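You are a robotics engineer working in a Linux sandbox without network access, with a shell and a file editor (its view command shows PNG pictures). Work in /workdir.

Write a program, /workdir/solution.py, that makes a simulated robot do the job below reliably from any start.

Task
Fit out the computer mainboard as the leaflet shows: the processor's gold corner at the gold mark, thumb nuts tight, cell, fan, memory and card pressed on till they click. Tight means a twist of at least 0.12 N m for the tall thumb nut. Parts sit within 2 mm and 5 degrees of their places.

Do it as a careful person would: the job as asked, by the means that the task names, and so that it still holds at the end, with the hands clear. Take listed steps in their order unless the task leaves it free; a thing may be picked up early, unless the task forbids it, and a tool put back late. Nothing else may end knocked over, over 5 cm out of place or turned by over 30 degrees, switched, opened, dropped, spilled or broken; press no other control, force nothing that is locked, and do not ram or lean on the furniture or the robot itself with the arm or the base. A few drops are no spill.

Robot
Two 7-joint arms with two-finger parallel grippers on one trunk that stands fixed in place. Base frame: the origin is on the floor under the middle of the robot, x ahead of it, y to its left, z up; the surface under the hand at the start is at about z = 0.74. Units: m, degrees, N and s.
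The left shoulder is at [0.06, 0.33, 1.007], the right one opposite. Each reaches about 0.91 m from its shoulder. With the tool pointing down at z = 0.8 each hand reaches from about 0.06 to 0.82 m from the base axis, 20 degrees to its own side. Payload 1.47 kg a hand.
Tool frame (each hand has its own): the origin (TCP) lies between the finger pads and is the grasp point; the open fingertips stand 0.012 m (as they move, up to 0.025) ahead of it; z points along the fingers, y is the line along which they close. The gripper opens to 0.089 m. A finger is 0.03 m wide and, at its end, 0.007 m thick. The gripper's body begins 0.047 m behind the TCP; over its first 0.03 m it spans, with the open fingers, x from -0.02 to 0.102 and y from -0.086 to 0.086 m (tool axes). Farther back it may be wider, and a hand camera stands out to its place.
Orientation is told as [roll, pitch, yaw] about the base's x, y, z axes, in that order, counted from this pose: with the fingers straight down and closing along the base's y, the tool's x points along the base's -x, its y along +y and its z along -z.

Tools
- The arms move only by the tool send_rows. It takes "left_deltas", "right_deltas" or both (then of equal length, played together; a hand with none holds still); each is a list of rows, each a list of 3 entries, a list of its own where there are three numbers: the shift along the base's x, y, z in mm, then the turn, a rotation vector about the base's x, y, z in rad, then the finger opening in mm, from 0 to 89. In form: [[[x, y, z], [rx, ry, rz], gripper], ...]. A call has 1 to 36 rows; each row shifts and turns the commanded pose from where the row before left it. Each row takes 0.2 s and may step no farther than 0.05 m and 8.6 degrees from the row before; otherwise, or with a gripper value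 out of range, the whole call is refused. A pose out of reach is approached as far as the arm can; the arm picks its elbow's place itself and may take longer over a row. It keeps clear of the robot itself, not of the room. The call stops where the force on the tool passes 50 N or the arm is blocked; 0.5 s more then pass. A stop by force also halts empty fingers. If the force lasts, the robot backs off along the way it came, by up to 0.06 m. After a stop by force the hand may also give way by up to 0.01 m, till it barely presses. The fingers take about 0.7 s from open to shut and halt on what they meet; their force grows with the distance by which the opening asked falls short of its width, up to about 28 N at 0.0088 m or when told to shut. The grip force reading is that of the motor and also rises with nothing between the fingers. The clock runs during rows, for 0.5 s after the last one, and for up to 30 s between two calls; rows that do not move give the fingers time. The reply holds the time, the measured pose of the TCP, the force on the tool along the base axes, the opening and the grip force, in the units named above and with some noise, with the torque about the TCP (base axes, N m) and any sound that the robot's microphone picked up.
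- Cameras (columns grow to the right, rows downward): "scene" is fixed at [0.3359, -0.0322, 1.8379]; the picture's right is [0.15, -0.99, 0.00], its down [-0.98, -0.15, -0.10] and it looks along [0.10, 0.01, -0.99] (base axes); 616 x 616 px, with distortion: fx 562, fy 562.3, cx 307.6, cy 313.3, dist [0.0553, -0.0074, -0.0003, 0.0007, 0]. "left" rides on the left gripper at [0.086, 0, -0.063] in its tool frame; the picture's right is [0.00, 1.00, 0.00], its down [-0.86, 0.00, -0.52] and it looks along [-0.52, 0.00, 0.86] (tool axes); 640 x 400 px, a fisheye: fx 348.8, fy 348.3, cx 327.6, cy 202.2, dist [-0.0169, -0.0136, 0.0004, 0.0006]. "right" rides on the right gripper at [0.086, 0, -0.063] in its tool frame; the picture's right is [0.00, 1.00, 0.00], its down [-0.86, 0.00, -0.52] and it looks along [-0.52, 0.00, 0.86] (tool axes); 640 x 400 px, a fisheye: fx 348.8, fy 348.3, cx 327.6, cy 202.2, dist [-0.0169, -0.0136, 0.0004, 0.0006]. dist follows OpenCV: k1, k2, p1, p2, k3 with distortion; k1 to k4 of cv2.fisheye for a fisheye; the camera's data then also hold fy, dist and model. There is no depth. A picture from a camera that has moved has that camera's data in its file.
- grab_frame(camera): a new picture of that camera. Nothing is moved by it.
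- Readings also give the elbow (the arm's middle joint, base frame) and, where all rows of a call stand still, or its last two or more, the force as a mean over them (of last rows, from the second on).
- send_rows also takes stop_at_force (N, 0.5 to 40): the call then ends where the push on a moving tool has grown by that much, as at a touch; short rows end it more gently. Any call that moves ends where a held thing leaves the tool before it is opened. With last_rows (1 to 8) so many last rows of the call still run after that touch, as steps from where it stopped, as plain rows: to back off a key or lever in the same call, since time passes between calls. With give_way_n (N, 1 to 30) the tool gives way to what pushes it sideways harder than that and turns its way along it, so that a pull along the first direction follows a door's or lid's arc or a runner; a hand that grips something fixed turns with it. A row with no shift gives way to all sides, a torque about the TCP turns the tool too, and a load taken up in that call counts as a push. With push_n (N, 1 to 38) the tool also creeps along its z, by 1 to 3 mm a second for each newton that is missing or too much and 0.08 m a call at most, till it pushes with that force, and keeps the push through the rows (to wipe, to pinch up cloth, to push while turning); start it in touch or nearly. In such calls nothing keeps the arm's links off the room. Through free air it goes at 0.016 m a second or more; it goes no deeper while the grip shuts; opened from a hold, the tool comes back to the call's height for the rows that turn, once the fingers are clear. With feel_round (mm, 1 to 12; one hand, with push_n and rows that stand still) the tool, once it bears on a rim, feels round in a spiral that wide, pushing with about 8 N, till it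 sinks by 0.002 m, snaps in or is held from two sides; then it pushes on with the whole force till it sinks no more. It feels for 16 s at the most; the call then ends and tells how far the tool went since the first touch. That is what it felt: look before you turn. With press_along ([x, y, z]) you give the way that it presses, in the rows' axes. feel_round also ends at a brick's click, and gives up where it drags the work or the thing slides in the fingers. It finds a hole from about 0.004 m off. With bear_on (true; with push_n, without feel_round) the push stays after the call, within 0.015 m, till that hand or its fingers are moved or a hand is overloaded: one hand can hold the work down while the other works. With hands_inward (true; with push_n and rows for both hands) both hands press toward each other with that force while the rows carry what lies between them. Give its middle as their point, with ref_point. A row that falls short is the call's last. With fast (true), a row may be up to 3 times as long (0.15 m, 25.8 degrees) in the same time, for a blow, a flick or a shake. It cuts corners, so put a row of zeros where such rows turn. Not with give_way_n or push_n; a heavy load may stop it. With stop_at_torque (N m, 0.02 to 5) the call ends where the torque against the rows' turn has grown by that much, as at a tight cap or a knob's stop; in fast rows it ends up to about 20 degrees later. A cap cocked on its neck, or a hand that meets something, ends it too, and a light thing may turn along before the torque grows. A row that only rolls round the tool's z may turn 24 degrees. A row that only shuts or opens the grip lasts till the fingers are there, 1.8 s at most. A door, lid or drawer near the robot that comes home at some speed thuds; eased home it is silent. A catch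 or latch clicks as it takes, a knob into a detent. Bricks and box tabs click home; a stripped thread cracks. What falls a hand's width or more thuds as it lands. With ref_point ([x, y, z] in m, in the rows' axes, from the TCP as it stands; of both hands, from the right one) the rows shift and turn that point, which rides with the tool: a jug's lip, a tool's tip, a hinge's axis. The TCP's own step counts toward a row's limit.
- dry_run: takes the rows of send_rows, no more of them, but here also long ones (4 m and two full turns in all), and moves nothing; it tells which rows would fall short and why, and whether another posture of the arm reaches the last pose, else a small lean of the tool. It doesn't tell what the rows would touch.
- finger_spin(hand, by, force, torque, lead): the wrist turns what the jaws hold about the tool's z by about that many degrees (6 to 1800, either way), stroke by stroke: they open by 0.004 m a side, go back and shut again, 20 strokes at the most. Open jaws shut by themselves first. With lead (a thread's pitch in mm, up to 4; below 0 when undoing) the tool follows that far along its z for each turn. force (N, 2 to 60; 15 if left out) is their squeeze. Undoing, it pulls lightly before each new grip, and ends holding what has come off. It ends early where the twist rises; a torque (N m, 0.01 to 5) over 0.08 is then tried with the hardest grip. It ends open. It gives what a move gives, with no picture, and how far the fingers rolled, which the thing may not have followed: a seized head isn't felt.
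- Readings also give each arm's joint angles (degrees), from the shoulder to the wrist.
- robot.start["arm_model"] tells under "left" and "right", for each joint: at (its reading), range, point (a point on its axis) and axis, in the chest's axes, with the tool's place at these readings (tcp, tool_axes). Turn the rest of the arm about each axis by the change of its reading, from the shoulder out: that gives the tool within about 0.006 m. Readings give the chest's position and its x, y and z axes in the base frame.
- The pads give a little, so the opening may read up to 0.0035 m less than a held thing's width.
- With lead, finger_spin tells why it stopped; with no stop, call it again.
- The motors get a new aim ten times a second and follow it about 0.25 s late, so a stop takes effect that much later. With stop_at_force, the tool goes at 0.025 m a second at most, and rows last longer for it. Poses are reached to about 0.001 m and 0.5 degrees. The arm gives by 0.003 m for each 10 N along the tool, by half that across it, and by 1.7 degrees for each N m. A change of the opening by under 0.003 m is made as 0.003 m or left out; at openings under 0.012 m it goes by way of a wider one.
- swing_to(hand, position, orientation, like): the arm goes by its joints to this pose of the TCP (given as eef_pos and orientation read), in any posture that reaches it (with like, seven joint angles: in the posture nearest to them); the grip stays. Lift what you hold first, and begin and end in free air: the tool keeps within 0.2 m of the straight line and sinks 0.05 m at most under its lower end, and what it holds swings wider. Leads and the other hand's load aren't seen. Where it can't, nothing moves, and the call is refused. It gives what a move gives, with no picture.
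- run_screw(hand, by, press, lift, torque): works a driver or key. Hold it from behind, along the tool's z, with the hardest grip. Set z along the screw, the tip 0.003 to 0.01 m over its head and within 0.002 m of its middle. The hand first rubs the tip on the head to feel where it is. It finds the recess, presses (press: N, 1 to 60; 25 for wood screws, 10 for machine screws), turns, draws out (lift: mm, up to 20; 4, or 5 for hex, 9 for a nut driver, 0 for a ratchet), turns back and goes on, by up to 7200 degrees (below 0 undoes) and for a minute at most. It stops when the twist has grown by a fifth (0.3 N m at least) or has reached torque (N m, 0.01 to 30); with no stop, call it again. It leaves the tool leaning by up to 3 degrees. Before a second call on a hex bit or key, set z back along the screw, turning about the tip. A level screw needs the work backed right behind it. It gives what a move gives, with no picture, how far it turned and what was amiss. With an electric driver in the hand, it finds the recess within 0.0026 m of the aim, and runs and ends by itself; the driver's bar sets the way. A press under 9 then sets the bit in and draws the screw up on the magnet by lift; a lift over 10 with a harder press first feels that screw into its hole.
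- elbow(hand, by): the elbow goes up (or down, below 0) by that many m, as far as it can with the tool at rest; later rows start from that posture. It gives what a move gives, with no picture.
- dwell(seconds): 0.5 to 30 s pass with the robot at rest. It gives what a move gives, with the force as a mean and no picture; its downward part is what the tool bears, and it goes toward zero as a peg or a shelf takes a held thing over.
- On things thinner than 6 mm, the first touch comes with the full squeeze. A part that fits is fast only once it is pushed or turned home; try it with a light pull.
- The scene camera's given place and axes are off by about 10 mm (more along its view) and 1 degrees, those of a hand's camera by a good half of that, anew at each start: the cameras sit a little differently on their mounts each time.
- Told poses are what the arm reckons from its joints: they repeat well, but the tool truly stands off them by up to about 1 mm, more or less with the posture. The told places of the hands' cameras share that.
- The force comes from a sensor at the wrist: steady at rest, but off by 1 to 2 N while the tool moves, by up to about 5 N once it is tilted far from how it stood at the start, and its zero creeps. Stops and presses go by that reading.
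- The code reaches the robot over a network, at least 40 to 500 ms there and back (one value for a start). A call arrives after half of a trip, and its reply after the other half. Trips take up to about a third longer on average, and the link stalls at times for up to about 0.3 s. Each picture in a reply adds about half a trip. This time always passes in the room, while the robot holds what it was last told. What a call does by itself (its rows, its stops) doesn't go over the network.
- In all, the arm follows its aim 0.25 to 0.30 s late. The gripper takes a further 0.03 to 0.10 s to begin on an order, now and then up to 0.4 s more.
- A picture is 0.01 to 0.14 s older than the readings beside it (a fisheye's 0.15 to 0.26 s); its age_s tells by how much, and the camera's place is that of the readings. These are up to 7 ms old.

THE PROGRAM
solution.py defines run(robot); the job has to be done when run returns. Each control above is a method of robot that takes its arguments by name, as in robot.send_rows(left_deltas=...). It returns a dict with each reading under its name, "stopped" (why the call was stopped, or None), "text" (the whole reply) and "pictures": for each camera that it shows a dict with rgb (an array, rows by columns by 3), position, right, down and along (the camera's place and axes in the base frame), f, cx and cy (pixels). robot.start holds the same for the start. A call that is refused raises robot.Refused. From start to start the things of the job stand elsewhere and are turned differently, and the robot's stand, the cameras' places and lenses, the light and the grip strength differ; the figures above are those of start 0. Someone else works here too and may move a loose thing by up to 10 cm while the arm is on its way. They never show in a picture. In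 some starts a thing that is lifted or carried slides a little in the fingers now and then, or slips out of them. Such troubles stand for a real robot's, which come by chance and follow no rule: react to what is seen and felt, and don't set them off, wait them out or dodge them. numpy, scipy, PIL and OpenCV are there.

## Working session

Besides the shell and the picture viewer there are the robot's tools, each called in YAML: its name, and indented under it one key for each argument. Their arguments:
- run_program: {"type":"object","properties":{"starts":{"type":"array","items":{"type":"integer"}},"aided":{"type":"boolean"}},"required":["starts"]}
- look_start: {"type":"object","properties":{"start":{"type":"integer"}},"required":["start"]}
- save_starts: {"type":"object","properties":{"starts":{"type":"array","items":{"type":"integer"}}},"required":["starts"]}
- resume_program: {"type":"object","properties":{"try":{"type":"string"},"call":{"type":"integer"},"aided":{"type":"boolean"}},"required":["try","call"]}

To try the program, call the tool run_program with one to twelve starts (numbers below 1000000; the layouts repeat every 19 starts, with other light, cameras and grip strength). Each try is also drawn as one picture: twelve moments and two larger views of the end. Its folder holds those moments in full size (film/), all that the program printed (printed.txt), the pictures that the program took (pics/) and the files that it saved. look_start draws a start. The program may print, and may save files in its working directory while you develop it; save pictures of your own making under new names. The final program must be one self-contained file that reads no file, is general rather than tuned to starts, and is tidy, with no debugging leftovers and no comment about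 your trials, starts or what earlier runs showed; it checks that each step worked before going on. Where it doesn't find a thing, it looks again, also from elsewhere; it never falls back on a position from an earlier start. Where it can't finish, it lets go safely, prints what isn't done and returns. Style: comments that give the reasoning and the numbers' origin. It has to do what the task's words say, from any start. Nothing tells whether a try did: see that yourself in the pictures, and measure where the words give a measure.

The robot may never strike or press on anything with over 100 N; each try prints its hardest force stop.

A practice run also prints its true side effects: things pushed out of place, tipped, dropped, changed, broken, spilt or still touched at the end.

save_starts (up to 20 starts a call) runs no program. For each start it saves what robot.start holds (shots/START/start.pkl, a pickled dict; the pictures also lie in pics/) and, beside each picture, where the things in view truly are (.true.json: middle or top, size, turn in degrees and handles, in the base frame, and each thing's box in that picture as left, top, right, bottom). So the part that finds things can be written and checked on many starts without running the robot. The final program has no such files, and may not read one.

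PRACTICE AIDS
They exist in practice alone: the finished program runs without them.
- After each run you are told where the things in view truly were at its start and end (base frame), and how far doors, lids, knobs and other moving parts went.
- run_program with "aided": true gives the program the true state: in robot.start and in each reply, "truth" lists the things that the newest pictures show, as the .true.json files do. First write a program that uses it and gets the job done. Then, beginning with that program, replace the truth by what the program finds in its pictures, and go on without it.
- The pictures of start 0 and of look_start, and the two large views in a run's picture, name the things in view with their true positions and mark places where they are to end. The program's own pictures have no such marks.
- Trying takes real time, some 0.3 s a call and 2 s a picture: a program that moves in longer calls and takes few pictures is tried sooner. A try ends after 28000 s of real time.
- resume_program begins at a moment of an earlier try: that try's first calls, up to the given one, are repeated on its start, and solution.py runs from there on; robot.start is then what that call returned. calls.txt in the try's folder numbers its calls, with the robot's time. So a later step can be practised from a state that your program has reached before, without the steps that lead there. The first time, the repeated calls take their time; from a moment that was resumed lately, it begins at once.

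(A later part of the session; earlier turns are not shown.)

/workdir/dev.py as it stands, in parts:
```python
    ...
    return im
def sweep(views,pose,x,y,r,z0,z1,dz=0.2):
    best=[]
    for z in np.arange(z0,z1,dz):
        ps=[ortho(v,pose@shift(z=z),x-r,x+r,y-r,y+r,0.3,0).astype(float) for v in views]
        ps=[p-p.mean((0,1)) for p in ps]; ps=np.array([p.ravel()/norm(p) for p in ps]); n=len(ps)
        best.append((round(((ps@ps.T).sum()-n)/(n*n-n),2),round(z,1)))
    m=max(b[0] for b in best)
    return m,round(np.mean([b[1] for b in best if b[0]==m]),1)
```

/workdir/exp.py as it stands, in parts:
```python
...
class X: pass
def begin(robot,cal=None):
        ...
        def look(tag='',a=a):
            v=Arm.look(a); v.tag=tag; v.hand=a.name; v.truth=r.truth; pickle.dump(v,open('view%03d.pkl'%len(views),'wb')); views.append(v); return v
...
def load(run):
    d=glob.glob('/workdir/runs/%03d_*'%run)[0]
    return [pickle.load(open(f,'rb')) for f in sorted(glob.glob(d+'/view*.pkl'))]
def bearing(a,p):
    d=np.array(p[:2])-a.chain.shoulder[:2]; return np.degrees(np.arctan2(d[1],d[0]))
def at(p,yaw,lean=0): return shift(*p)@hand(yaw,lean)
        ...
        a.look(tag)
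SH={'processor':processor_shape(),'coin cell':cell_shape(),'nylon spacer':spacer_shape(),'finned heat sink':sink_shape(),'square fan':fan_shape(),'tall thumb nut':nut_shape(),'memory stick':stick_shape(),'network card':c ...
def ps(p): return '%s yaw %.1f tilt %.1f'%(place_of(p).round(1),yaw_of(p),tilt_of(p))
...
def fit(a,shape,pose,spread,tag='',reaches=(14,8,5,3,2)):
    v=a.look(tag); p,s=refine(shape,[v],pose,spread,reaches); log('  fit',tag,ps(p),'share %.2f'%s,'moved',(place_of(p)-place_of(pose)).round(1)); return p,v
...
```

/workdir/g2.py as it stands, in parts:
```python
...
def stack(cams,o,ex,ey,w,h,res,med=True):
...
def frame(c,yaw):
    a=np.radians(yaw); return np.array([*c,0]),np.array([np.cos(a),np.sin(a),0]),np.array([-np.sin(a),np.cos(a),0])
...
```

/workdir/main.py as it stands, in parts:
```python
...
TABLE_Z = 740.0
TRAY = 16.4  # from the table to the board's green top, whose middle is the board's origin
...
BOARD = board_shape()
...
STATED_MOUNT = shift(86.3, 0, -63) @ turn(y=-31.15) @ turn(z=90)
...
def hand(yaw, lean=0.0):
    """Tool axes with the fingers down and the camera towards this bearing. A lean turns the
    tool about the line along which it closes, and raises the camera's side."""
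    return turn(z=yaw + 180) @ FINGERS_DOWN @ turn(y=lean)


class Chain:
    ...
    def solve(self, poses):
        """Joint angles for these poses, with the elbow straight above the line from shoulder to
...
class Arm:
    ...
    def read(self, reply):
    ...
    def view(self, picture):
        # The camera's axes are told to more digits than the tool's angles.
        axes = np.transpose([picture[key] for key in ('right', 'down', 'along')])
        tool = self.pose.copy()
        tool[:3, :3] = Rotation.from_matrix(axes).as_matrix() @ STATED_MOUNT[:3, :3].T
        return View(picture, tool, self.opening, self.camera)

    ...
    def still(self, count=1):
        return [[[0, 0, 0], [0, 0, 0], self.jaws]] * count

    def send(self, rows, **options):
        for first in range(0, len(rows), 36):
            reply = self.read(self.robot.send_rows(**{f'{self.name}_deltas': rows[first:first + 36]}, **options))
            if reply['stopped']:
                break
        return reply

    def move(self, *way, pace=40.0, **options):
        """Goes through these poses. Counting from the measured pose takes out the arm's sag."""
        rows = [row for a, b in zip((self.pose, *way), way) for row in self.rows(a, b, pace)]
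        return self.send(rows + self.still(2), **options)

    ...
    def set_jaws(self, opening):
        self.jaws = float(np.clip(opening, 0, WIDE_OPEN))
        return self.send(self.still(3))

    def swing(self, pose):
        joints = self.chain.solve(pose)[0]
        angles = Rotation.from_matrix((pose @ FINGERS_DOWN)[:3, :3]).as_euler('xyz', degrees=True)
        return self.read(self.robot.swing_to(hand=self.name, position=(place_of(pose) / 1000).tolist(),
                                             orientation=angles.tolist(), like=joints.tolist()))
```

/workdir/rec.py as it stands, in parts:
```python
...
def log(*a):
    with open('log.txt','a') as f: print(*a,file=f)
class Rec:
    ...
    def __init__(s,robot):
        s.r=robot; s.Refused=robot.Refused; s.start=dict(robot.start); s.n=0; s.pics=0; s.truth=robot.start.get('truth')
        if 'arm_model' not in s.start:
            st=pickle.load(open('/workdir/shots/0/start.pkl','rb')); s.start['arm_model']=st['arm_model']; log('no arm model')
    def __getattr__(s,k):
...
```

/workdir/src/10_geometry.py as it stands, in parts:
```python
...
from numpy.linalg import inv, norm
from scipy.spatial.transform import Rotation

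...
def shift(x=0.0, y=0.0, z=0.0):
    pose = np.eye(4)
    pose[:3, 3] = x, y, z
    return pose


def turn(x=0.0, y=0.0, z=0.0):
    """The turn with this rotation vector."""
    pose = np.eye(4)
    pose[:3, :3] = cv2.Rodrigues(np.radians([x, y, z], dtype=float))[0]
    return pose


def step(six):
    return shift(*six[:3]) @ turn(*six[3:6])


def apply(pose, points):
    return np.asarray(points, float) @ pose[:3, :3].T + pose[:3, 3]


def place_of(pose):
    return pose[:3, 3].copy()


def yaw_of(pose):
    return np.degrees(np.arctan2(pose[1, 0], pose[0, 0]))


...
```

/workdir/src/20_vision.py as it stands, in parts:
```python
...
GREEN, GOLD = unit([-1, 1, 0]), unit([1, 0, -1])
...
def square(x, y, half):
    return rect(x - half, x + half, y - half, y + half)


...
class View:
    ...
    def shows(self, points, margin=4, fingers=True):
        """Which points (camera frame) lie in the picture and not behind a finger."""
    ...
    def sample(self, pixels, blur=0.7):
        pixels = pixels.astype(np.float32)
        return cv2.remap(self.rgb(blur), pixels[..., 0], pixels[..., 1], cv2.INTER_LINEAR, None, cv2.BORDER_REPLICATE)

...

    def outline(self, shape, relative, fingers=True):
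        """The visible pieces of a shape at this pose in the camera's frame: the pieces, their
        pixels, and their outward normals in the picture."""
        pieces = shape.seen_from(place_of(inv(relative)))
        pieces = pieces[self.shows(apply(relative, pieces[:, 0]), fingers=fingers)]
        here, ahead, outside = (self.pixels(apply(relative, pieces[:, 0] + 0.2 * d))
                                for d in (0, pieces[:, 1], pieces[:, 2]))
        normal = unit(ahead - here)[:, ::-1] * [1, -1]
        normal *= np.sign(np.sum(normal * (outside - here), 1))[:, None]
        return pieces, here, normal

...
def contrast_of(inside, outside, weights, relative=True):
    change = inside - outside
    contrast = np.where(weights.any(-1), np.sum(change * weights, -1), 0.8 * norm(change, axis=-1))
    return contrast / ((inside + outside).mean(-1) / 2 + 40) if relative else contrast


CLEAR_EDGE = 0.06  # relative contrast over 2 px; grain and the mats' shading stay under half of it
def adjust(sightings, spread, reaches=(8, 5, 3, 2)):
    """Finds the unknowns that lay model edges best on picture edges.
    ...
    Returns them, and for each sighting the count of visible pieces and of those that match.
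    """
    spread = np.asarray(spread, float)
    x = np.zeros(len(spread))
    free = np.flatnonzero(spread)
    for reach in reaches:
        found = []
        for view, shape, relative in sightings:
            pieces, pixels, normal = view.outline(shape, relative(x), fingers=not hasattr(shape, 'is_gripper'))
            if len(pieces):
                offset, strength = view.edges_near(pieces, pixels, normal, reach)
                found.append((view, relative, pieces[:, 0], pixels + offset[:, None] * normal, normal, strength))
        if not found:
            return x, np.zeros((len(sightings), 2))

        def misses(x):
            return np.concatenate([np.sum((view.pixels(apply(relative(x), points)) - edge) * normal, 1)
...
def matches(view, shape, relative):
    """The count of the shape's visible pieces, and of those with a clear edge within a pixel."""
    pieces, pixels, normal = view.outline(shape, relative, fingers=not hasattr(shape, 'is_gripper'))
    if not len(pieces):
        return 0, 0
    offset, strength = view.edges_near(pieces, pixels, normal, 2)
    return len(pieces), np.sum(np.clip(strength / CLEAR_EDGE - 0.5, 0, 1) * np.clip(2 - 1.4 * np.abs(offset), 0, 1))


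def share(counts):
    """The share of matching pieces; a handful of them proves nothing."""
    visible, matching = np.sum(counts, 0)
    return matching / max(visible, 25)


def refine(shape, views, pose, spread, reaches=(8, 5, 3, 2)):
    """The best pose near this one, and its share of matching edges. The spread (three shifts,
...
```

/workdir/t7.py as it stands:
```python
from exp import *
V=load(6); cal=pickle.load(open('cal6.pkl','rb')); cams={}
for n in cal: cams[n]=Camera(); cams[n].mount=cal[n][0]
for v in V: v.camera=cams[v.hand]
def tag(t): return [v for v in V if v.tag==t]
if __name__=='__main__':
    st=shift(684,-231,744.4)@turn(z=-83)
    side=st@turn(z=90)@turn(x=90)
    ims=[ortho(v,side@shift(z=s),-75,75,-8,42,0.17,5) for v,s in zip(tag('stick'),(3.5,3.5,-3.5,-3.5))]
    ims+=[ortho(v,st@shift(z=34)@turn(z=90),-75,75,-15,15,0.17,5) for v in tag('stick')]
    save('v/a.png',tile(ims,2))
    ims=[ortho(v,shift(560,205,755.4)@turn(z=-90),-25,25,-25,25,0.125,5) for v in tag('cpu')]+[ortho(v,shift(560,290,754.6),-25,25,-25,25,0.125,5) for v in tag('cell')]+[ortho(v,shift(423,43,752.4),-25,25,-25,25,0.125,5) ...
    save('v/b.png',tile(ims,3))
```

View /workdir/v/a.png

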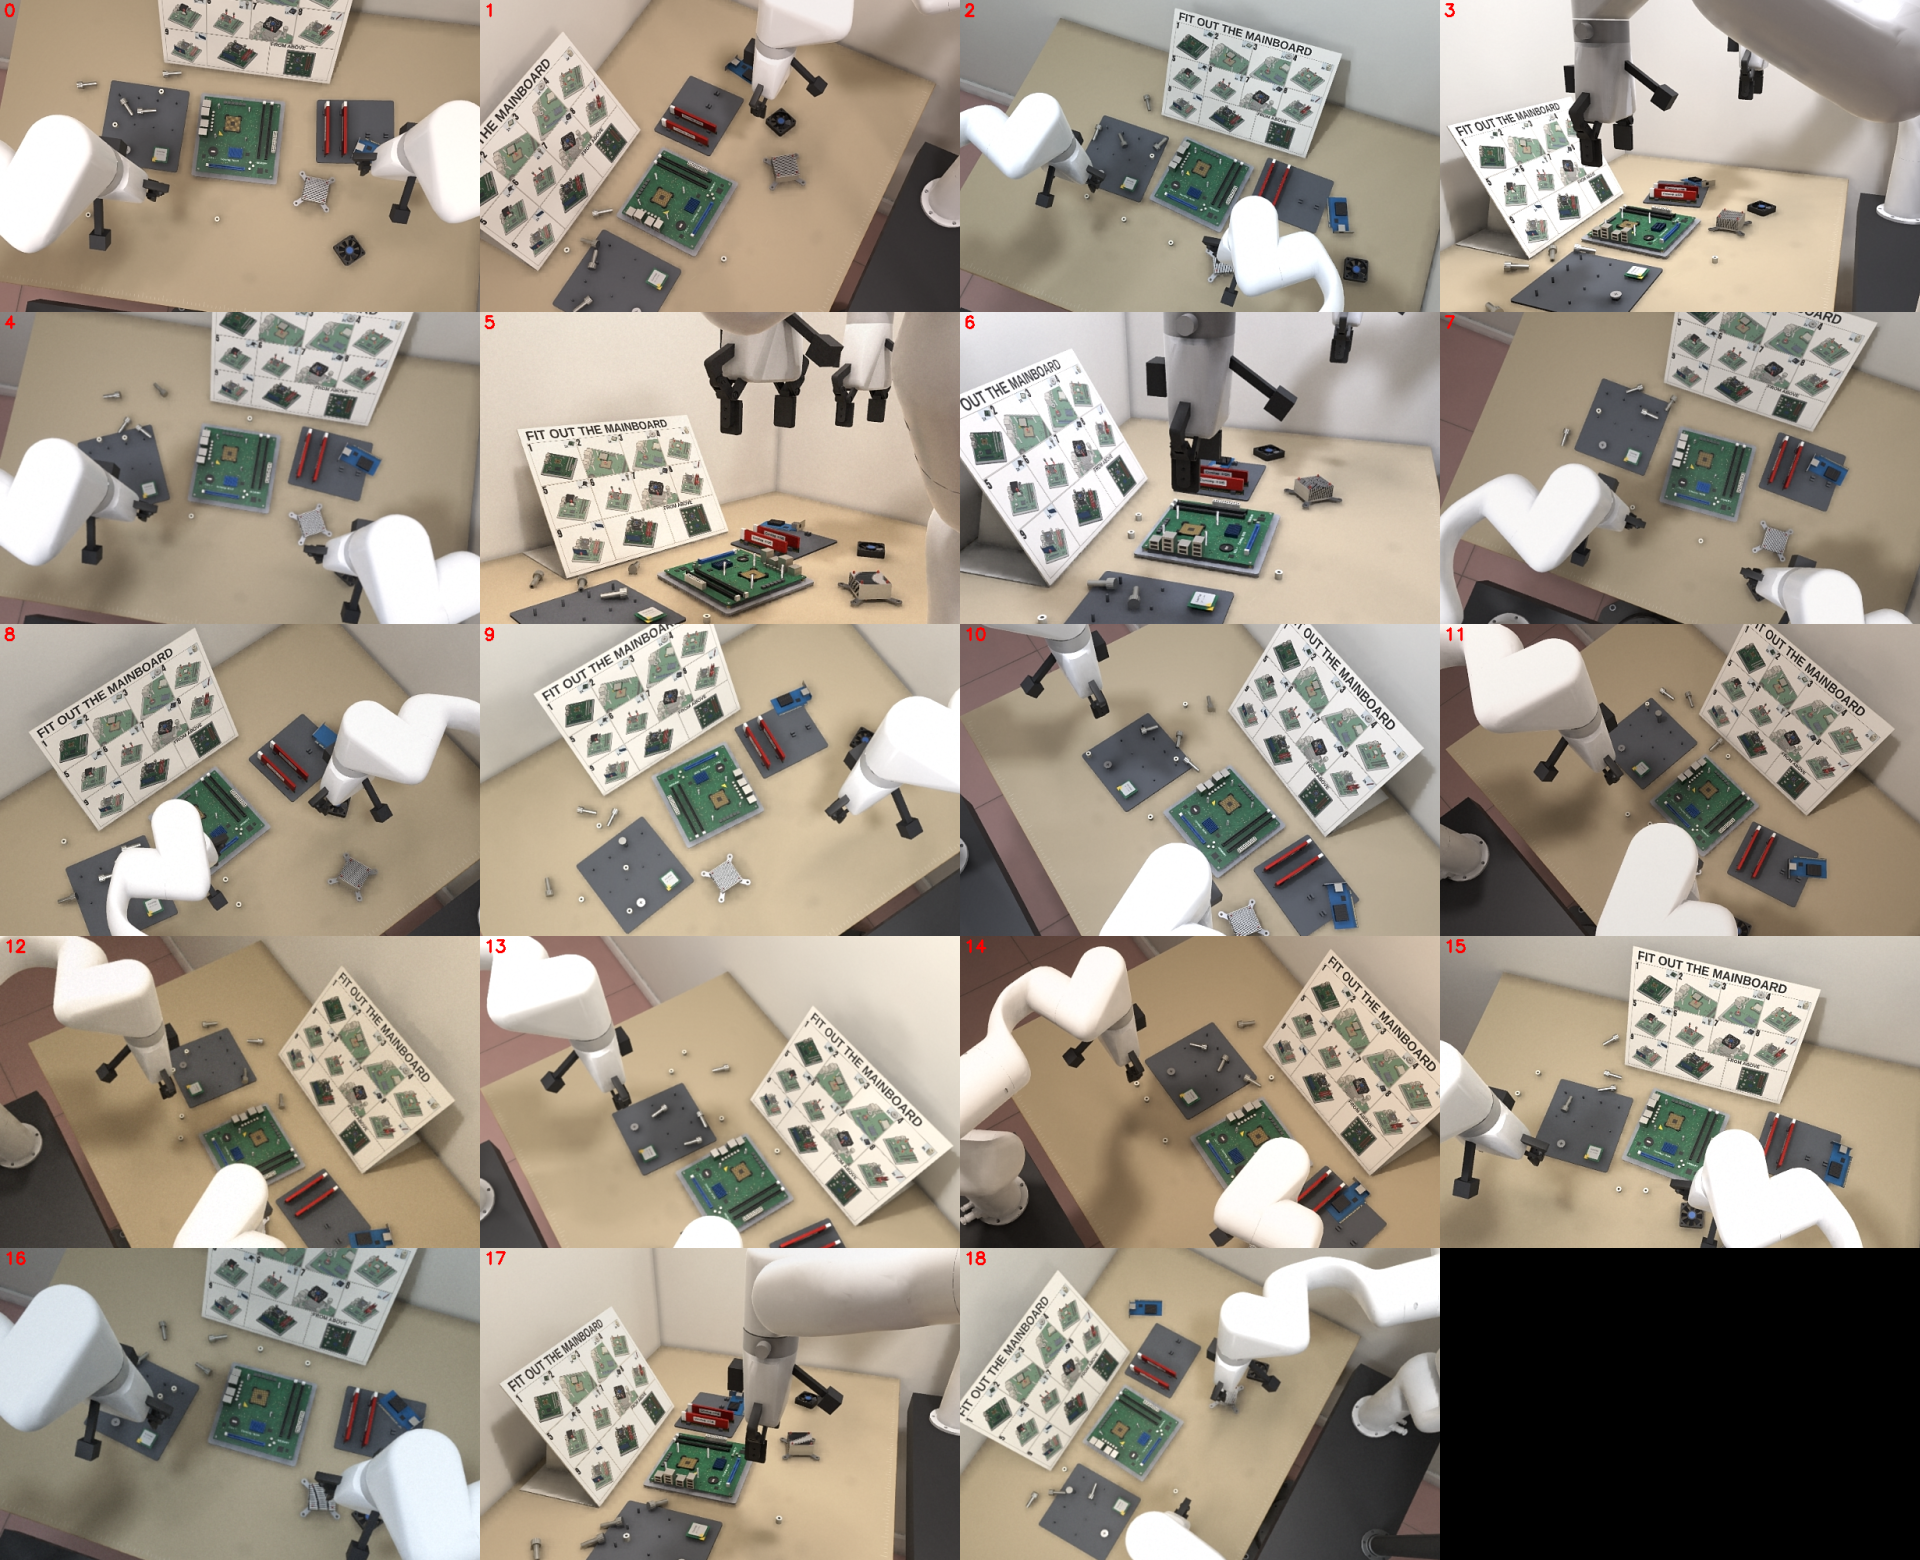

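```bash
cd /workdir; python - <<'EOF'
s=open('src/20_vision.py').read()
s=s.replace('''    def outline(self, shape, relative, fingers=True):''','''    def plan(self, grid):
        """The picture laid onto a grid of points (base frame), and where it shows them."""
        points = apply(inv(self.pose), grid)
        return self.sample(self.pixels(points)), self.shows(points.reshape(-1, 3)).reshape(grid.shape[:2])

    def outline(self, shape, relative, fingers=True):''')
s=s.rstrip()+'''


def sweep(shape, view, pose, offsets, slack):
    """How well the shape's outline fits (1 at best) at this pose moved by each of the level
    offsets. An edge may be off by about the slack (mm)."""
    to_camera = inv(view.pose)
    pieces, pixels, normal = view.outline(shape, to_camera @ pose)
    if len(pieces) < 10:
        return np.zeros(len(offsets))
    some = np.linspace(0, len(pieces) - 1, min(len(pieces), 70)).astype(int)
    pieces, pixels, normal = pieces[some], pixels[some], normal[some]
    # Over a few centimetres the pixels follow the offsets in proportion.
    points = apply(to_camera @ pose, pieces[:, 0])
    slopes = np.array([view.pixels(points + to_camera[:3, k]) - pixels for k in (0, 1)])
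    moved = pixels + np.tensordot(offsets, slopes, 1)
    reach = max(1.3, slack * np.median(norm(slopes, axis=-1)))
    blur = max(0.7, round(reach) / 2)
    contrast = contrast_of(view.sample(moved - reach * normal, blur), view.sample(moved + reach * normal, blur), pieces[:, 5])
    return np.clip(contrast / (2 * CLEAR_EDGE), -0.5, 1).mean(1)


def lattice(x0, x1, y0, y1, pitch):
    return np.stack(np.meshgrid(np.arange(x0, x1 + 1e-6, pitch), np.arange(y0, y1 + 1e-6, pitch), indexing='ij'), -1)


def at_height(places, z):
    return np.concatenate([places, np.broadcast_to(z, places.shape[:-1])[..., None]], -1)
'''
s=s.replace("view.outline(shape, relative(x), fingers=not hasattr(shape, 'is_gripper'))","view.outline(shape, relative(x))").replace("view.outline(shape, relative, fingers=not hasattr(shape, 'is_gripper'))","view.outline(shape, relative)")
open('src/20_vision.py','w').write(s)
s=open('dev.py').read().replace('def sweep(views','def zsweep(views'); open('dev.py','w').write(s)
EOF
cat > src/45_calibrate.py <<'EOF'


# ---------------------------------------------------------------------------
# Finding the board, and calibrating the hand cameras on it
# ---------------------------------------------------------------------------

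LOOKING_DOWN = 31.0  # the lean at which a hand camera looks straight down


def overhead(x, y, z, yaw=0.0):
    """The tool's pose that has the camera here, looking straight down."""
    axes = hand(yaw, LOOKING_DOWN)
    return shift(*(np.array([x, y, z]) - place_of(axes @ STATED_MOUNT))) @ axes


def board_in(view):
    """The board's pose as this picture alone tells it, or None. It is the largest green thing."""
    grid = lattice(250, 950, -450, 550, 3)
    colours, shown = view.plan(at_height(grid, TABLE_Z + TRAY))
    green = shown & (colours @ GREEN > 0.06 * (colours.mean(-1) + 20))
    green = cv2.morphologyEx(green.astype(np.uint8), cv2.MORPH_CLOSE, np.ones((7, 7), np.uint8))
    count, labels, sizes, _ = cv2.connectedComponentsWithStats(green)
    if count < 2:
        return None
    middle, _, angle = cv2.minAreaRect(grid[labels == 1 + sizes[1:, 4].argmax()].astype(np.float32))
    fits = [refine(BOARD, [view], shift(*middle, TABLE_Z + TRAY) @ turn(z=angle + 90 * quarter), [8, 8, 15, 1, 1, 4],
                   (12, 8, 5, 3, 2)) for quarter in range(4)]
    pose, agreement = max(fits, key=lambda fit: fit[1])
    return pose if agreement > 0.45 else None


def board_near(view, pose, radius):
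    """The board's pose in a picture whose camera may be off by this radius, or None."""
    offsets = lattice(-radius, radius, -radius, radius, 2).reshape(-1, 2)
    best = offsets[np.argsort(-sweep(BOARD, view, pose, offsets, 2.5))[[0, 4, 12]]]
    fits = [refine(BOARD, [view], shift(*offset) @ pose, [4, 4, 8, 1, 1, 2], (10, 6, 4, 3, 2)) for offset in best]
    pose, agreement = max(fits, key=lambda fit: fit[1])
    return pose if agreement > 0.45 else None


def hand_and_eye(sightings, board):
    """The mount and the board's level pose that explain these pairs of a tool pose and the
    board's pose in the camera's frame."""
    corners = at_height(np.array(square(0, 0, 80), float), 0.0)

    def misses(x):
        mount, pose = STATED_MOUNT @ step(x[:6]), board @ step([*x[6:9], 0, 0, x[9]])
        return np.concatenate([(apply(tool @ mount @ seen, corners) - apply(pose, corners)).ravel()
                               for tool, seen in sightings] + [x[:3] / 8, x[3:6] / 0.8])

    x = least_squares(misses, np.zeros(10), loss='soft_l1').x
    return STATED_MOUNT @ step(x[:6]), board @ step([*x[6:9], 0, 0, x[9]])


def polish(camera, views, board, z_spread):
    """Fits the camera's mount and the board's pose to the edges in all these pictures."""
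    mount = camera.mount

    def level(x):
        return board @ step([*x[6:9], 0, 0, x[9]])

    sightings = [(view, BOARD, lambda x, tool=view.tool: inv(tool @ mount @ step(x[:6])) @ level(x)) for view in views]
    x, counts = adjust(sightings, [3, 3, 3, 0.5, 0.5, 0.5, 3, 3, z_spread, 1], (4, 3, 2))
    camera.mount = mount @ step(x[:6])
    return level(x), share(counts)


def levelled(pose):
    return shift(*place_of(pose)) @ turn(z=yaw_of(pose))
EOF
sed -i 's/^from scipy.spatial.transform import Rotation/from scipy.optimize import least_squares\nfrom scipy.spatial.transform import Rotation/' src/10_geometry.py
cat > solution.py <<'EOF'
import sys; sys.path.insert(0,'/workdir')
from exp import *
def run(robot):
    t0=time.time()
    r,L,R,V=begin(robot)
    log('wall',time.strftime('%H:%M:%S'))
    pickle.dump({k:v for k,v in robot.start.items()},open('start.pkl','wb'))
    park={'left':at([330,380,980],0),'right':at([330,-320,980],0)}
    known={}
    def note():
        for t in r.truth or []:
            L_=known.setdefault(t['name'],[])
            if not any(norm(np.subtract(t['centre'],u['centre']))<.01 for u in L_): L_.append(t)
    note()
    L.jaws=R.jaws=20
    for a,o in ((L,R),(R,L)):
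        o.swing(park[o.name]); side=1 if a is L else -1
        a.swing(overhead(560,side*40+30,1080)); a.set_jaws(20); v=a.look('overview'); note()
        B=board_in(v); log('board',None if B is None else ps(B))
        S=[(v.tool,inv(v.pose)@B)]; used=[v]; a.camera.mount,B=hand_and_eye(S,levelled(B))
        p=apply(B,[0,0,95])-[25,0,0]; b=bearing(a,p)
        for i,y in enumerate((45,130,-45,-130)):
            T=at(p,b+y)
            if np.isnan(a.chain.solve(T)).any(): log('unreachable'); continue
            a.swing(T); a.send(a.still(1)); v=a.look('cal'); P=board_near(v,B,24); log('  near',None if P is None else (place_of(P)-place_of(B)).round(1))
            if P is None: continue
            S.append((v.tool,inv(v.pose)@P)); used.append(v); a.camera.mount,B=hand_and_eye(S,B)
        B,s=polish(a.camera,used,B,3); log('cal',a.name,ps(B),s,place_of(inv(STATED_MOUNT)@a.camera.mount))
        for x,y in ([(740,100),(780,380),(600,380),(380,400),(380,100)] if a is L else [(760,-280),(580,-280),(380,-200)]):
            a.swing(overhead(x,y,1000)); a.send(a.still(1)); a.look('survey'); note()
        pickle.dump((a.camera.mount,B),open('cal_%s.pkl'%a.name,'wb'))
    log('survey done',time.time()-t0)
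    R.swing(park['right'])
    for a in (L,R):
        for name in (['processor','coin cell','nylon spacer','tall thumb nut'] if a is L else ['finned heat sink','square fan','memory stick','network card']):
            for t in list(known.get(name,[]))[:4]:
                p=np.array(t['centre'])*1000; p[2]=t['foot_top_z'][1]*1000+62; p[0]=min(p[0],780)
                if p[1]<-380: p[1]=-380
                for lean in (10,25,40):
                    T=at(p,bearing(a,p),lean)@shift(x=-10)
                    if not np.isnan(a.chain.solve(T)).any() and apply(T,[106,0,-47])[0]<790+(apply(T,[106,0,-47])[2]-740)*.55: break
                else: log('skip',name); continue
                if a.pose[2,3]<850: a.move(shift(z=870-a.pose[2,3])@a.pose)
                a.swing(shift(z=max(0,870-T[2,3]))@T); a.move(T); a.look(name)
        a.move(shift(z=60)@a.pose); a.swing(park[a.name])
    log('done',time.time()-t0,time.strftime('%H:%M:%S'))
EOF
cat > t10.py <<'EOF'
from t7 import *
t=time.time(); v=V[0]; B=board_near(v,shift(640,12,760)@turn(z=-88),24); print(ps(B),time.time()-t)
t=time.time(); B=board_in(load(17)[7]); print(B,time.time()-t)
EOF
python t10.py
```

```text
[629.1  20.7 756.8] yaw -88.2 tilt 0.1 0.16880393028259277
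None 0.3377501964569092
```

run_program:
  starts: [1,3,5,14]
  aided: true

```text
start 1: the program crashed; ended at 42 s after 26 calls; force stops 0; side effects: none; picture: runs/018_start1/film.png
truly, at the start (base frame, m): computer mainboard middle [0.618, -0.035, 0.761], turned -90.0 degrees; processor middle [0.56, 0.155, 0.753], turned -90.0 degrees; finned heat sink middle [0.431, -0.222, 0.759], turned 128.0 degrees; nylon spacer middle [0.453, 0.045, 0.746], turned -147.0 degrees; nylon spacer middle [0.478, 0.338, 0.746], turned -2.0 degrees; nylon spacer middle [0.773, 0.194, 0.746], turned -116.0 degrees; nylon spacer middle [0.468, 0.218, 0.746], turned -69.0 degrees; coin cell middle [0.56, 0.24, 0.753], turned -90.0 degrees; tall thumb nut middle [0.67, 0.281, 0.752], turned 67.0 degrees; tall thumb nut middle [0.706, 0.185, 0.752], turned -69.0 degrees; tall thumb nut middle [0.739, 0.154, 0.75], turned 8.0 degrees; tall thumb nut middle [0.755, 0.077, 0.748], turned -136.0 degrees; square fan middle [0.499, -0.342, 0.747], turned -21.0 degrees; memory stick middle [0.69, -0.194, 0.761], turned -89.0 degrees; memory stick middle [0.69, -0.236, 0.761], turned -89.0 degrees; network card middle [0.645, -0.441, 0.748], turned 170.0 degrees
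truly, at the end (base frame, m): computer mainboard middle [0.618, -0.035, 0.761], turned -90.0 degrees; processor middle [0.56, 0.155, 0.753], turned -90.0 degrees; finned heat sink middle [0.431, -0.222, 0.759], turned 128.0 degrees; nylon spacer middle [0.453, 0.045, 0.746], turned -147.0 degrees; nylon spacer middle [0.773, 0.194, 0.746], turned -116.0 degrees; nylon spacer middle [0.468, 0.218, 0.746], turned -69.0 degrees; coin cell middle [0.56, 0.24, 0.753], turned -90.0 degrees; tall thumb nut middle [0.67, 0.281, 0.752], turned 67.0 degrees; tall thumb nut middle [0.706, 0.185, 0.752], turned -69.0 degrees; tall thumb nut middle [0.739, 0.154, 0.75], turned 8.0 degrees; tall thumb nut middle [0.755, 0.077, 0.748], turned -136.0 degrees; square fan middle [0.499, -0.342, 0.747], turned -21.0 degrees; memory stick middle [0.69, -0.194, 0.761], turned -89.0 degrees; memory stick middle [0.69, -0.236, 0.761], turned -89.0 degrees; network card middle [0.645, -0.441, 0.748], turned 170.0 degrees; peg rest middle [0.628, 0.21, 0.748], turned -90.0 degrees
Traceback (most recent call last):
  File "solution.py", line 30, in run
    a.swing(overhead(x,y,1000)); a.send(a.still(1)); a.look('survey'); note()
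    ~~~~~~~^^^^^^^^^^^^^^^^^^^^
  File "/workdir/main.py", line 591, in swing
    return self.read(self.robot.swing_to(hand=self.name, position=(place_of(pose) / 1000).tolist(),
                     ~~~~~~~~~~~~~~~~~~~^^^^^^^^^^^^^^^^^^^^^^^^^^^^^^^^^^^^^^^^^^^^^^^^^^^^^^^^^^^
  File "/workdir/rec.py", line 14, in call
    try: r=f(**kw)
           ~^^^^^^
Refused: NaN is not a number from -1000 to 1000

start 3: the program crashed; ended at 37 s after 26 calls; force stops 0; side effects: none; picture: runs/018_start3/film.png
truly, at the start (base frame, m): computer mainboard middle [0.637, 0.009, 0.761], turned -92.0 degrees; processor middle [0.56, 0.205, 0.753], turned -90.0 degrees; finned heat sink middle [0.452, -0.088, 0.759], turned -1.0 degrees; nylon spacer middle [0.437, 0.091, 0.746], turned -61.0 degrees; nylon spacer middle [0.552, 0.389, 0.746], turned -154.0 degrees; nylon spacer middle [0.629, 0.452, 0.746], turned -28.0 degrees; nylon spacer middle [0.449, 0.347, 0.746], turned -154.0 degrees; coin cell middle [0.56, 0.29, 0.753], turned -90.0 degrees; tall thumb nut middle [0.735, 0.396, 0.747], turned -118.0 degrees; tall thumb nut middle [0.794, 0.264, 0.747], turned -84.0 degrees; tall thumb nut middle [0.76, 0.195, 0.747], turned 57.0 degrees; tall thumb nut middle [0.706, 0.156, 0.75], turned -155.0 degrees; square fan middle [0.403, -0.222, 0.747], turned 63.0 degrees; memory stick middle [0.642, -0.188, 0.761], turned -80.0 degrees; memory stick middle [0.649, -0.229, 0.761], turned -80.0 degrees; network card middle [0.632, -0.369, 0.751], turned -35.0 degrees
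truly, at the end (base frame, m): computer mainboard middle [0.637, 0.009, 0.761], turned -92.0 degrees; processor middle [0.56, 0.205, 0.753], turned -90.0 degrees; finned heat sink middle [0.452, -0.088, 0.759], turned -1.0 degrees; nylon spacer middle [0.437, 0.091, 0.746], turned -61.0 degrees; nylon spacer middle [0.552, 0.389, 0.746], turned -154.0 degrees; nylon spacer middle [0.629, 0.452, 0.746], turned -28.0 degrees; nylon spacer middle [0.449, 0.347, 0.746], turned -154.0 degrees; coin cell middle [0.56, 0.29, 0.753], turned -90.0 degrees; tall thumb nut middle [0.735, 0.396, 0.747], turned -118.0 degrees; tall thumb nut middle [0.794, 0.264, 0.747], turned -84.0 degrees; tall thumb nut middle [0.76, 0.195, 0.747], turned 57.0 degrees; tall thumb nut middle [0.706, 0.156, 0.75], turned -155.0 degrees; square fan middle [0.403, -0.222, 0.747], turned 63.0 degrees; memory stick middle [0.642, -0.188, 0.761], turned -80.0 degrees; memory stick middle [0.649, -0.229, 0.761], turned -80.0 degrees; network card middle [0.632, -0.369, 0.751], turned -35.0 degrees
Traceback (most recent call last):
  File "solution.py", line 30, in run
    a.swing(overhead(x,y,1000)); a.send(a.still(1)); a.look('survey'); note()
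    ~~~~~~~^^^^^^^^^^^^^^^^^^^^
  File "/workdir/main.py", line 591, in swing
    return self.read(self.robot.swing_to(hand=self.name, position=(place_of(pose) / 1000).tolist(),
                     ~~~~~~~~~~~~~~~~~~~^^^^^^^^^^^^^^^^^^^^^^^^^^^^^^^^^^^^^^^^^^^^^^^^^^^^^^^^^^^
  File "/workdir/rec.py", line 14, in call
    try: r=f(**kw)
           ~^^^^^^
Refused: NaN is not a number from -1000 to 1000

start 5: the program crashed; ended at 39 s after 26 calls; force stops 0; side effects: none; picture: runs/018_start5/film.png
truly, at the start (base frame, m): computer mainboard middle [0.583, 0.095, 0.761], turned 86.0 degrees; processor middle [0.56, 0.305, 0.753], turned -90.0 degrees; finned heat sink middle [0.38, -0.037, 0.759], turned -39.0 degrees; nylon spacer middle [0.497, 0.242, 0.746], turned 135.0 degrees; nylon spacer middle [0.592, 0.455, 0.75], turned -160.0 degrees; nylon spacer middle [0.494, 0.392, 0.746], turned -54.0 degrees; nylon spacer middle [0.396, 0.262, 0.746], turned 52.0 degrees; coin cell middle [0.56, 0.39, 0.753], turned -90.0 degrees; tall thumb nut middle [0.821, 0.373, 0.747], turned 72.0 degrees; tall thumb nut middle [0.743, 0.324, 0.749], turned 149.0 degrees; tall thumb nut middle [0.663, 0.306, 0.752], turned 54.0 degrees; tall thumb nut middle [0.753, 0.202, 0.748], turned -47.0 degrees; square fan middle [0.494, -0.227, 0.747], turned -58.0 degrees; memory stick middle [0.656, -0.062, 0.761], turned -89.0 degrees; memory stick middle [0.657, -0.104, 0.761], turned -89.0 degrees; network card middle [0.738, -0.22, 0.751], turned 16.0 degrees
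truly, at the end (base frame, m): computer mainboard middle [0.583, 0.095, 0.761], turned 86.0 degrees; processor middle [0.56, 0.305, 0.753], turned -90.0 degrees; finned heat sink middle [0.38, -0.037, 0.759], turned -39.0 degrees; nylon spacer middle [0.497, 0.242, 0.746], turned 135.0 degrees; nylon spacer middle [0.592, 0.455, 0.75], turned -160.0 degrees; nylon spacer middle [0.494, 0.392, 0.746], turned -54.0 degrees; nylon spacer middle [0.396, 0.262, 0.746], turned 52.0 degrees; coin cell middle [0.56, 0.39, 0.753], turned -90.0 degrees; tall thumb nut middle [0.821, 0.373, 0.747], turned 72.0 degrees; tall thumb nut middle [0.743, 0.324, 0.749], turned 149.0 degrees; tall thumb nut middle [0.663, 0.306, 0.752], turned 54.0 degrees; tall thumb nut middle [0.753, 0.202, 0.748], turned -47.0 degrees; square fan middle [0.494, -0.227, 0.747], turned -58.0 degrees; memory stick middle [0.656, -0.062, 0.761], turned -89.0 degrees; memory stick middle [0.657, -0.104, 0.761], turned -89.0 degrees; network card middle [0.738, -0.22, 0.751], turned 16.0 degrees
Traceback (most recent call last):
  File "solution.py", line 30, in run
    a.swing(overhead(x,y,1000)); a.send(a.still(1)); a.look('survey'); note()
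    ~~~~~~~^^^^^^^^^^^^^^^^^^^^
  File "/workdir/main.py", line 591, in swing
    return self.read(self.robot.swing_to(hand=self.name, position=(place_of(pose) / 1000).tolist(),
                     ~~~~~~~~~~~~~~~~~~~^^^^^^^^^^^^^^^^^^^^^^^^^^^^^^^^^^^^^^^^^^^^^^^^^^^^^^^^^^^
  File "/workdir/rec.py", line 14, in call
    try: r=f(**kw)
           ~^^^^^^
Refused: NaN is not a number from -1000 to 1000

start 14: the program crashed; ended at 41 s after 26 calls; force stops 0; side effects: none; picture: runs/018_start14/film.png
truly, at the start (base frame, m): computer mainboard middle [0.602, 0.108, 0.761], turned -92.0 degrees; processor middle [0.56, 0.305, 0.753], turned -90.0 degrees; finned heat sink middle [0.487, -0.095, 0.759], turned -142.0 degrees; nylon spacer middle [0.47, 0.36, 0.746], turned -104.0 degrees; nylon spacer middle [0.759, 0.239, 0.746], turned 147.0 degrees; nylon spacer middle [0.472, 0.41, 0.746], turned -44.0 degrees; nylon spacer middle [0.448, 0.241, 0.746], turned 55.0 degrees; coin cell middle [0.56, 0.39, 0.753], turned -90.0 degrees; tall thumb nut middle [0.659, 0.414, 0.752], turned 128.0 degrees; tall thumb nut middle [0.8, 0.405, 0.747], turned 46.0 degrees; tall thumb nut middle [0.678, 0.339, 0.752], turned -149.0 degrees; tall thumb nut middle [0.713, 0.257, 0.75], turned -61.0 degrees; square fan middle [0.426, -0.237, 0.747], turned 29.0 degrees; memory stick middle [0.653, -0.048, 0.761], turned -82.0 degrees; memory stick middle [0.658, -0.09, 0.761], turned -82.0 degrees; network card middle [0.712, -0.113, 0.751], turned -176.0 degrees
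truly, at the end (base frame, m): computer mainboard middle [0.602, 0.108, 0.761], turned -92.0 degrees; processor middle [0.56, 0.305, 0.753], turned -90.0 degrees; finned heat sink middle [0.487, -0.095, 0.759], turned -142.0 degrees; nylon spacer middle [0.47, 0.36, 0.746], turned -104.0 degrees; nylon spacer middle [0.759, 0.239, 0.746], turned 147.0 degrees; nylon spacer middle [0.472, 0.41, 0.746], turned -44.0 degrees; nylon spacer middle [0.448, 0.241, 0.746], turned 55.0 degrees; coin cell middle [0.56, 0.39, 0.753], turned -90.0 degrees; tall thumb nut middle [0.659, 0.414, 0.752], turned 128.0 degrees; tall thumb nut middle [0.8, 0.405, 0.747], turned 46.0 degrees; tall thumb nut middle [0.678, 0.339, 0.752], turned -149.0 degrees; tall thumb nut middle [0.713, 0.257, 0.75], turned -61.0 degrees; square fan middle [0.426, -0.237, 0.747], turned 29.0 degrees; memory stick middle [0.653, -0.048, 0.761], turned -82.0 degrees; memory stick middle [0.658, -0.09, 0.761], turned -82.0 degrees; network card middle [0.712, -0.113, 0.751], turned -176.0 degrees
Traceback (most recent call last):
  File "solution.py", line 30, in run
    a.swing(overhead(x,y,1000)); a.send(a.still(1)); a.look('survey'); note()
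    ~~~~~~~^^^^^^^^^^^^^^^^^^^^
  File "/workdir/main.py", line 591, in swing
    return self.read(self.robot.swing_to(hand=self.name, position=(place_of(pose) / 1000).tolist(),
                     ~~~~~~~~~~~~~~~~~~~^^^^^^^^^^^^^^^^^^^^^^^^^^^^^^^^^^^^^^^^^^^^^^^^^^^^^^^^^^^
  File "/workdir/rec.py", line 14, in call
    try: r=f(**kw)
           ~^^^^^^
Refused: NaN is not a number from -1000 to 1000
```

```bash
cd /workdir; for d in runs/01[89]_* runs/02*; do echo $d; grep -v '^#' $d/log.txt; grep -h 'REFUSED\|stopped' $d/log.txt | cut -c1-250; cat $d/printed.txt | tail -3; done
```

```text
runs/018_start1
wall 02:31:07
board [615.7 -29.4 759.7] yaw -89.7 tilt 0.4
  near [ 0.2  0.1 -0.4]
  near [-4.5 -5.8  0.1]
  near [ 0.4 -0.2  0. ]
  near [ 0.2 -0.1 -0.1]
cal left [618.  -34.9 757.6] yaw -89.8 tilt 0.0 0.8836881091967322 [ 5.58 -0.08  2.35]
#26 swing_to REFUSED NaN is not a number from -1000 to 1000
Refused: NaN is not a number from -1000 to 1000
runs/018_start14
wall 02:31:07
board [602.7 109.  760. ] yaw -92.0 tilt 0.2
  near [ 0.8  0.3 -1.3]
  near [-1.6 -1.6  0.2]
  near [-0.  -0.2 -0.4]
  near [ 0.2 -0.1 -0.3]
cal left [602.3 108.2 756.5] yaw -91.7 tilt 0.0 0.8996247775583696 [0.4  1.04 3.42]
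#26 swing_to REFUSED NaN is not a number from -1000 to 1000
Refused: NaN is not a number from -1000 to 1000
runs/018_start3
wall 02:31:05
board [637.7  11.7 750.8] yaw -91.8 tilt 0.2
  near [-3.8 -1.5  0.1]
  near [ 2.1  2.8 -0. ]
  near [-0.2 -0.2 -0.1]
  near [-0.   0.1 -0. ]
cal left [636.4  10.3 758.1] yaw -91.6 tilt 0.0 0.8547864399635124 [-1.02  1.65 -6.89]
#26 swing_to REFUSED NaN is not a number from -1000 to 1000
Refused: NaN is not a number from -1000 to 1000
runs/018_start5
wall 02:31:07
board [581.1  97.8 758.7] yaw 86.3 tilt 0.4
  near [ 1.4 -1.1 -0.2]
  near [ 0.   0.6 -0.1]
  near [-0.1 -0.1 -0.1]
  near [ 0.  0. -0.]
cal left [583.2  95.8 756.4] yaw 86.3 tilt 0.0 0.8769596856842039 [-1.94 -0.76  1.92]
#26 swing_to REFUSED NaN is not a number from -1000 to 1000
Refused: NaN is not a number from -1000 to 1000
runs/02*grep: runs/02*/log.txt: No such file or directory
grep: runs/02*/log.txt: No such file or directory
cat: 'runs/02*/printed.txt': No such file or directory
```

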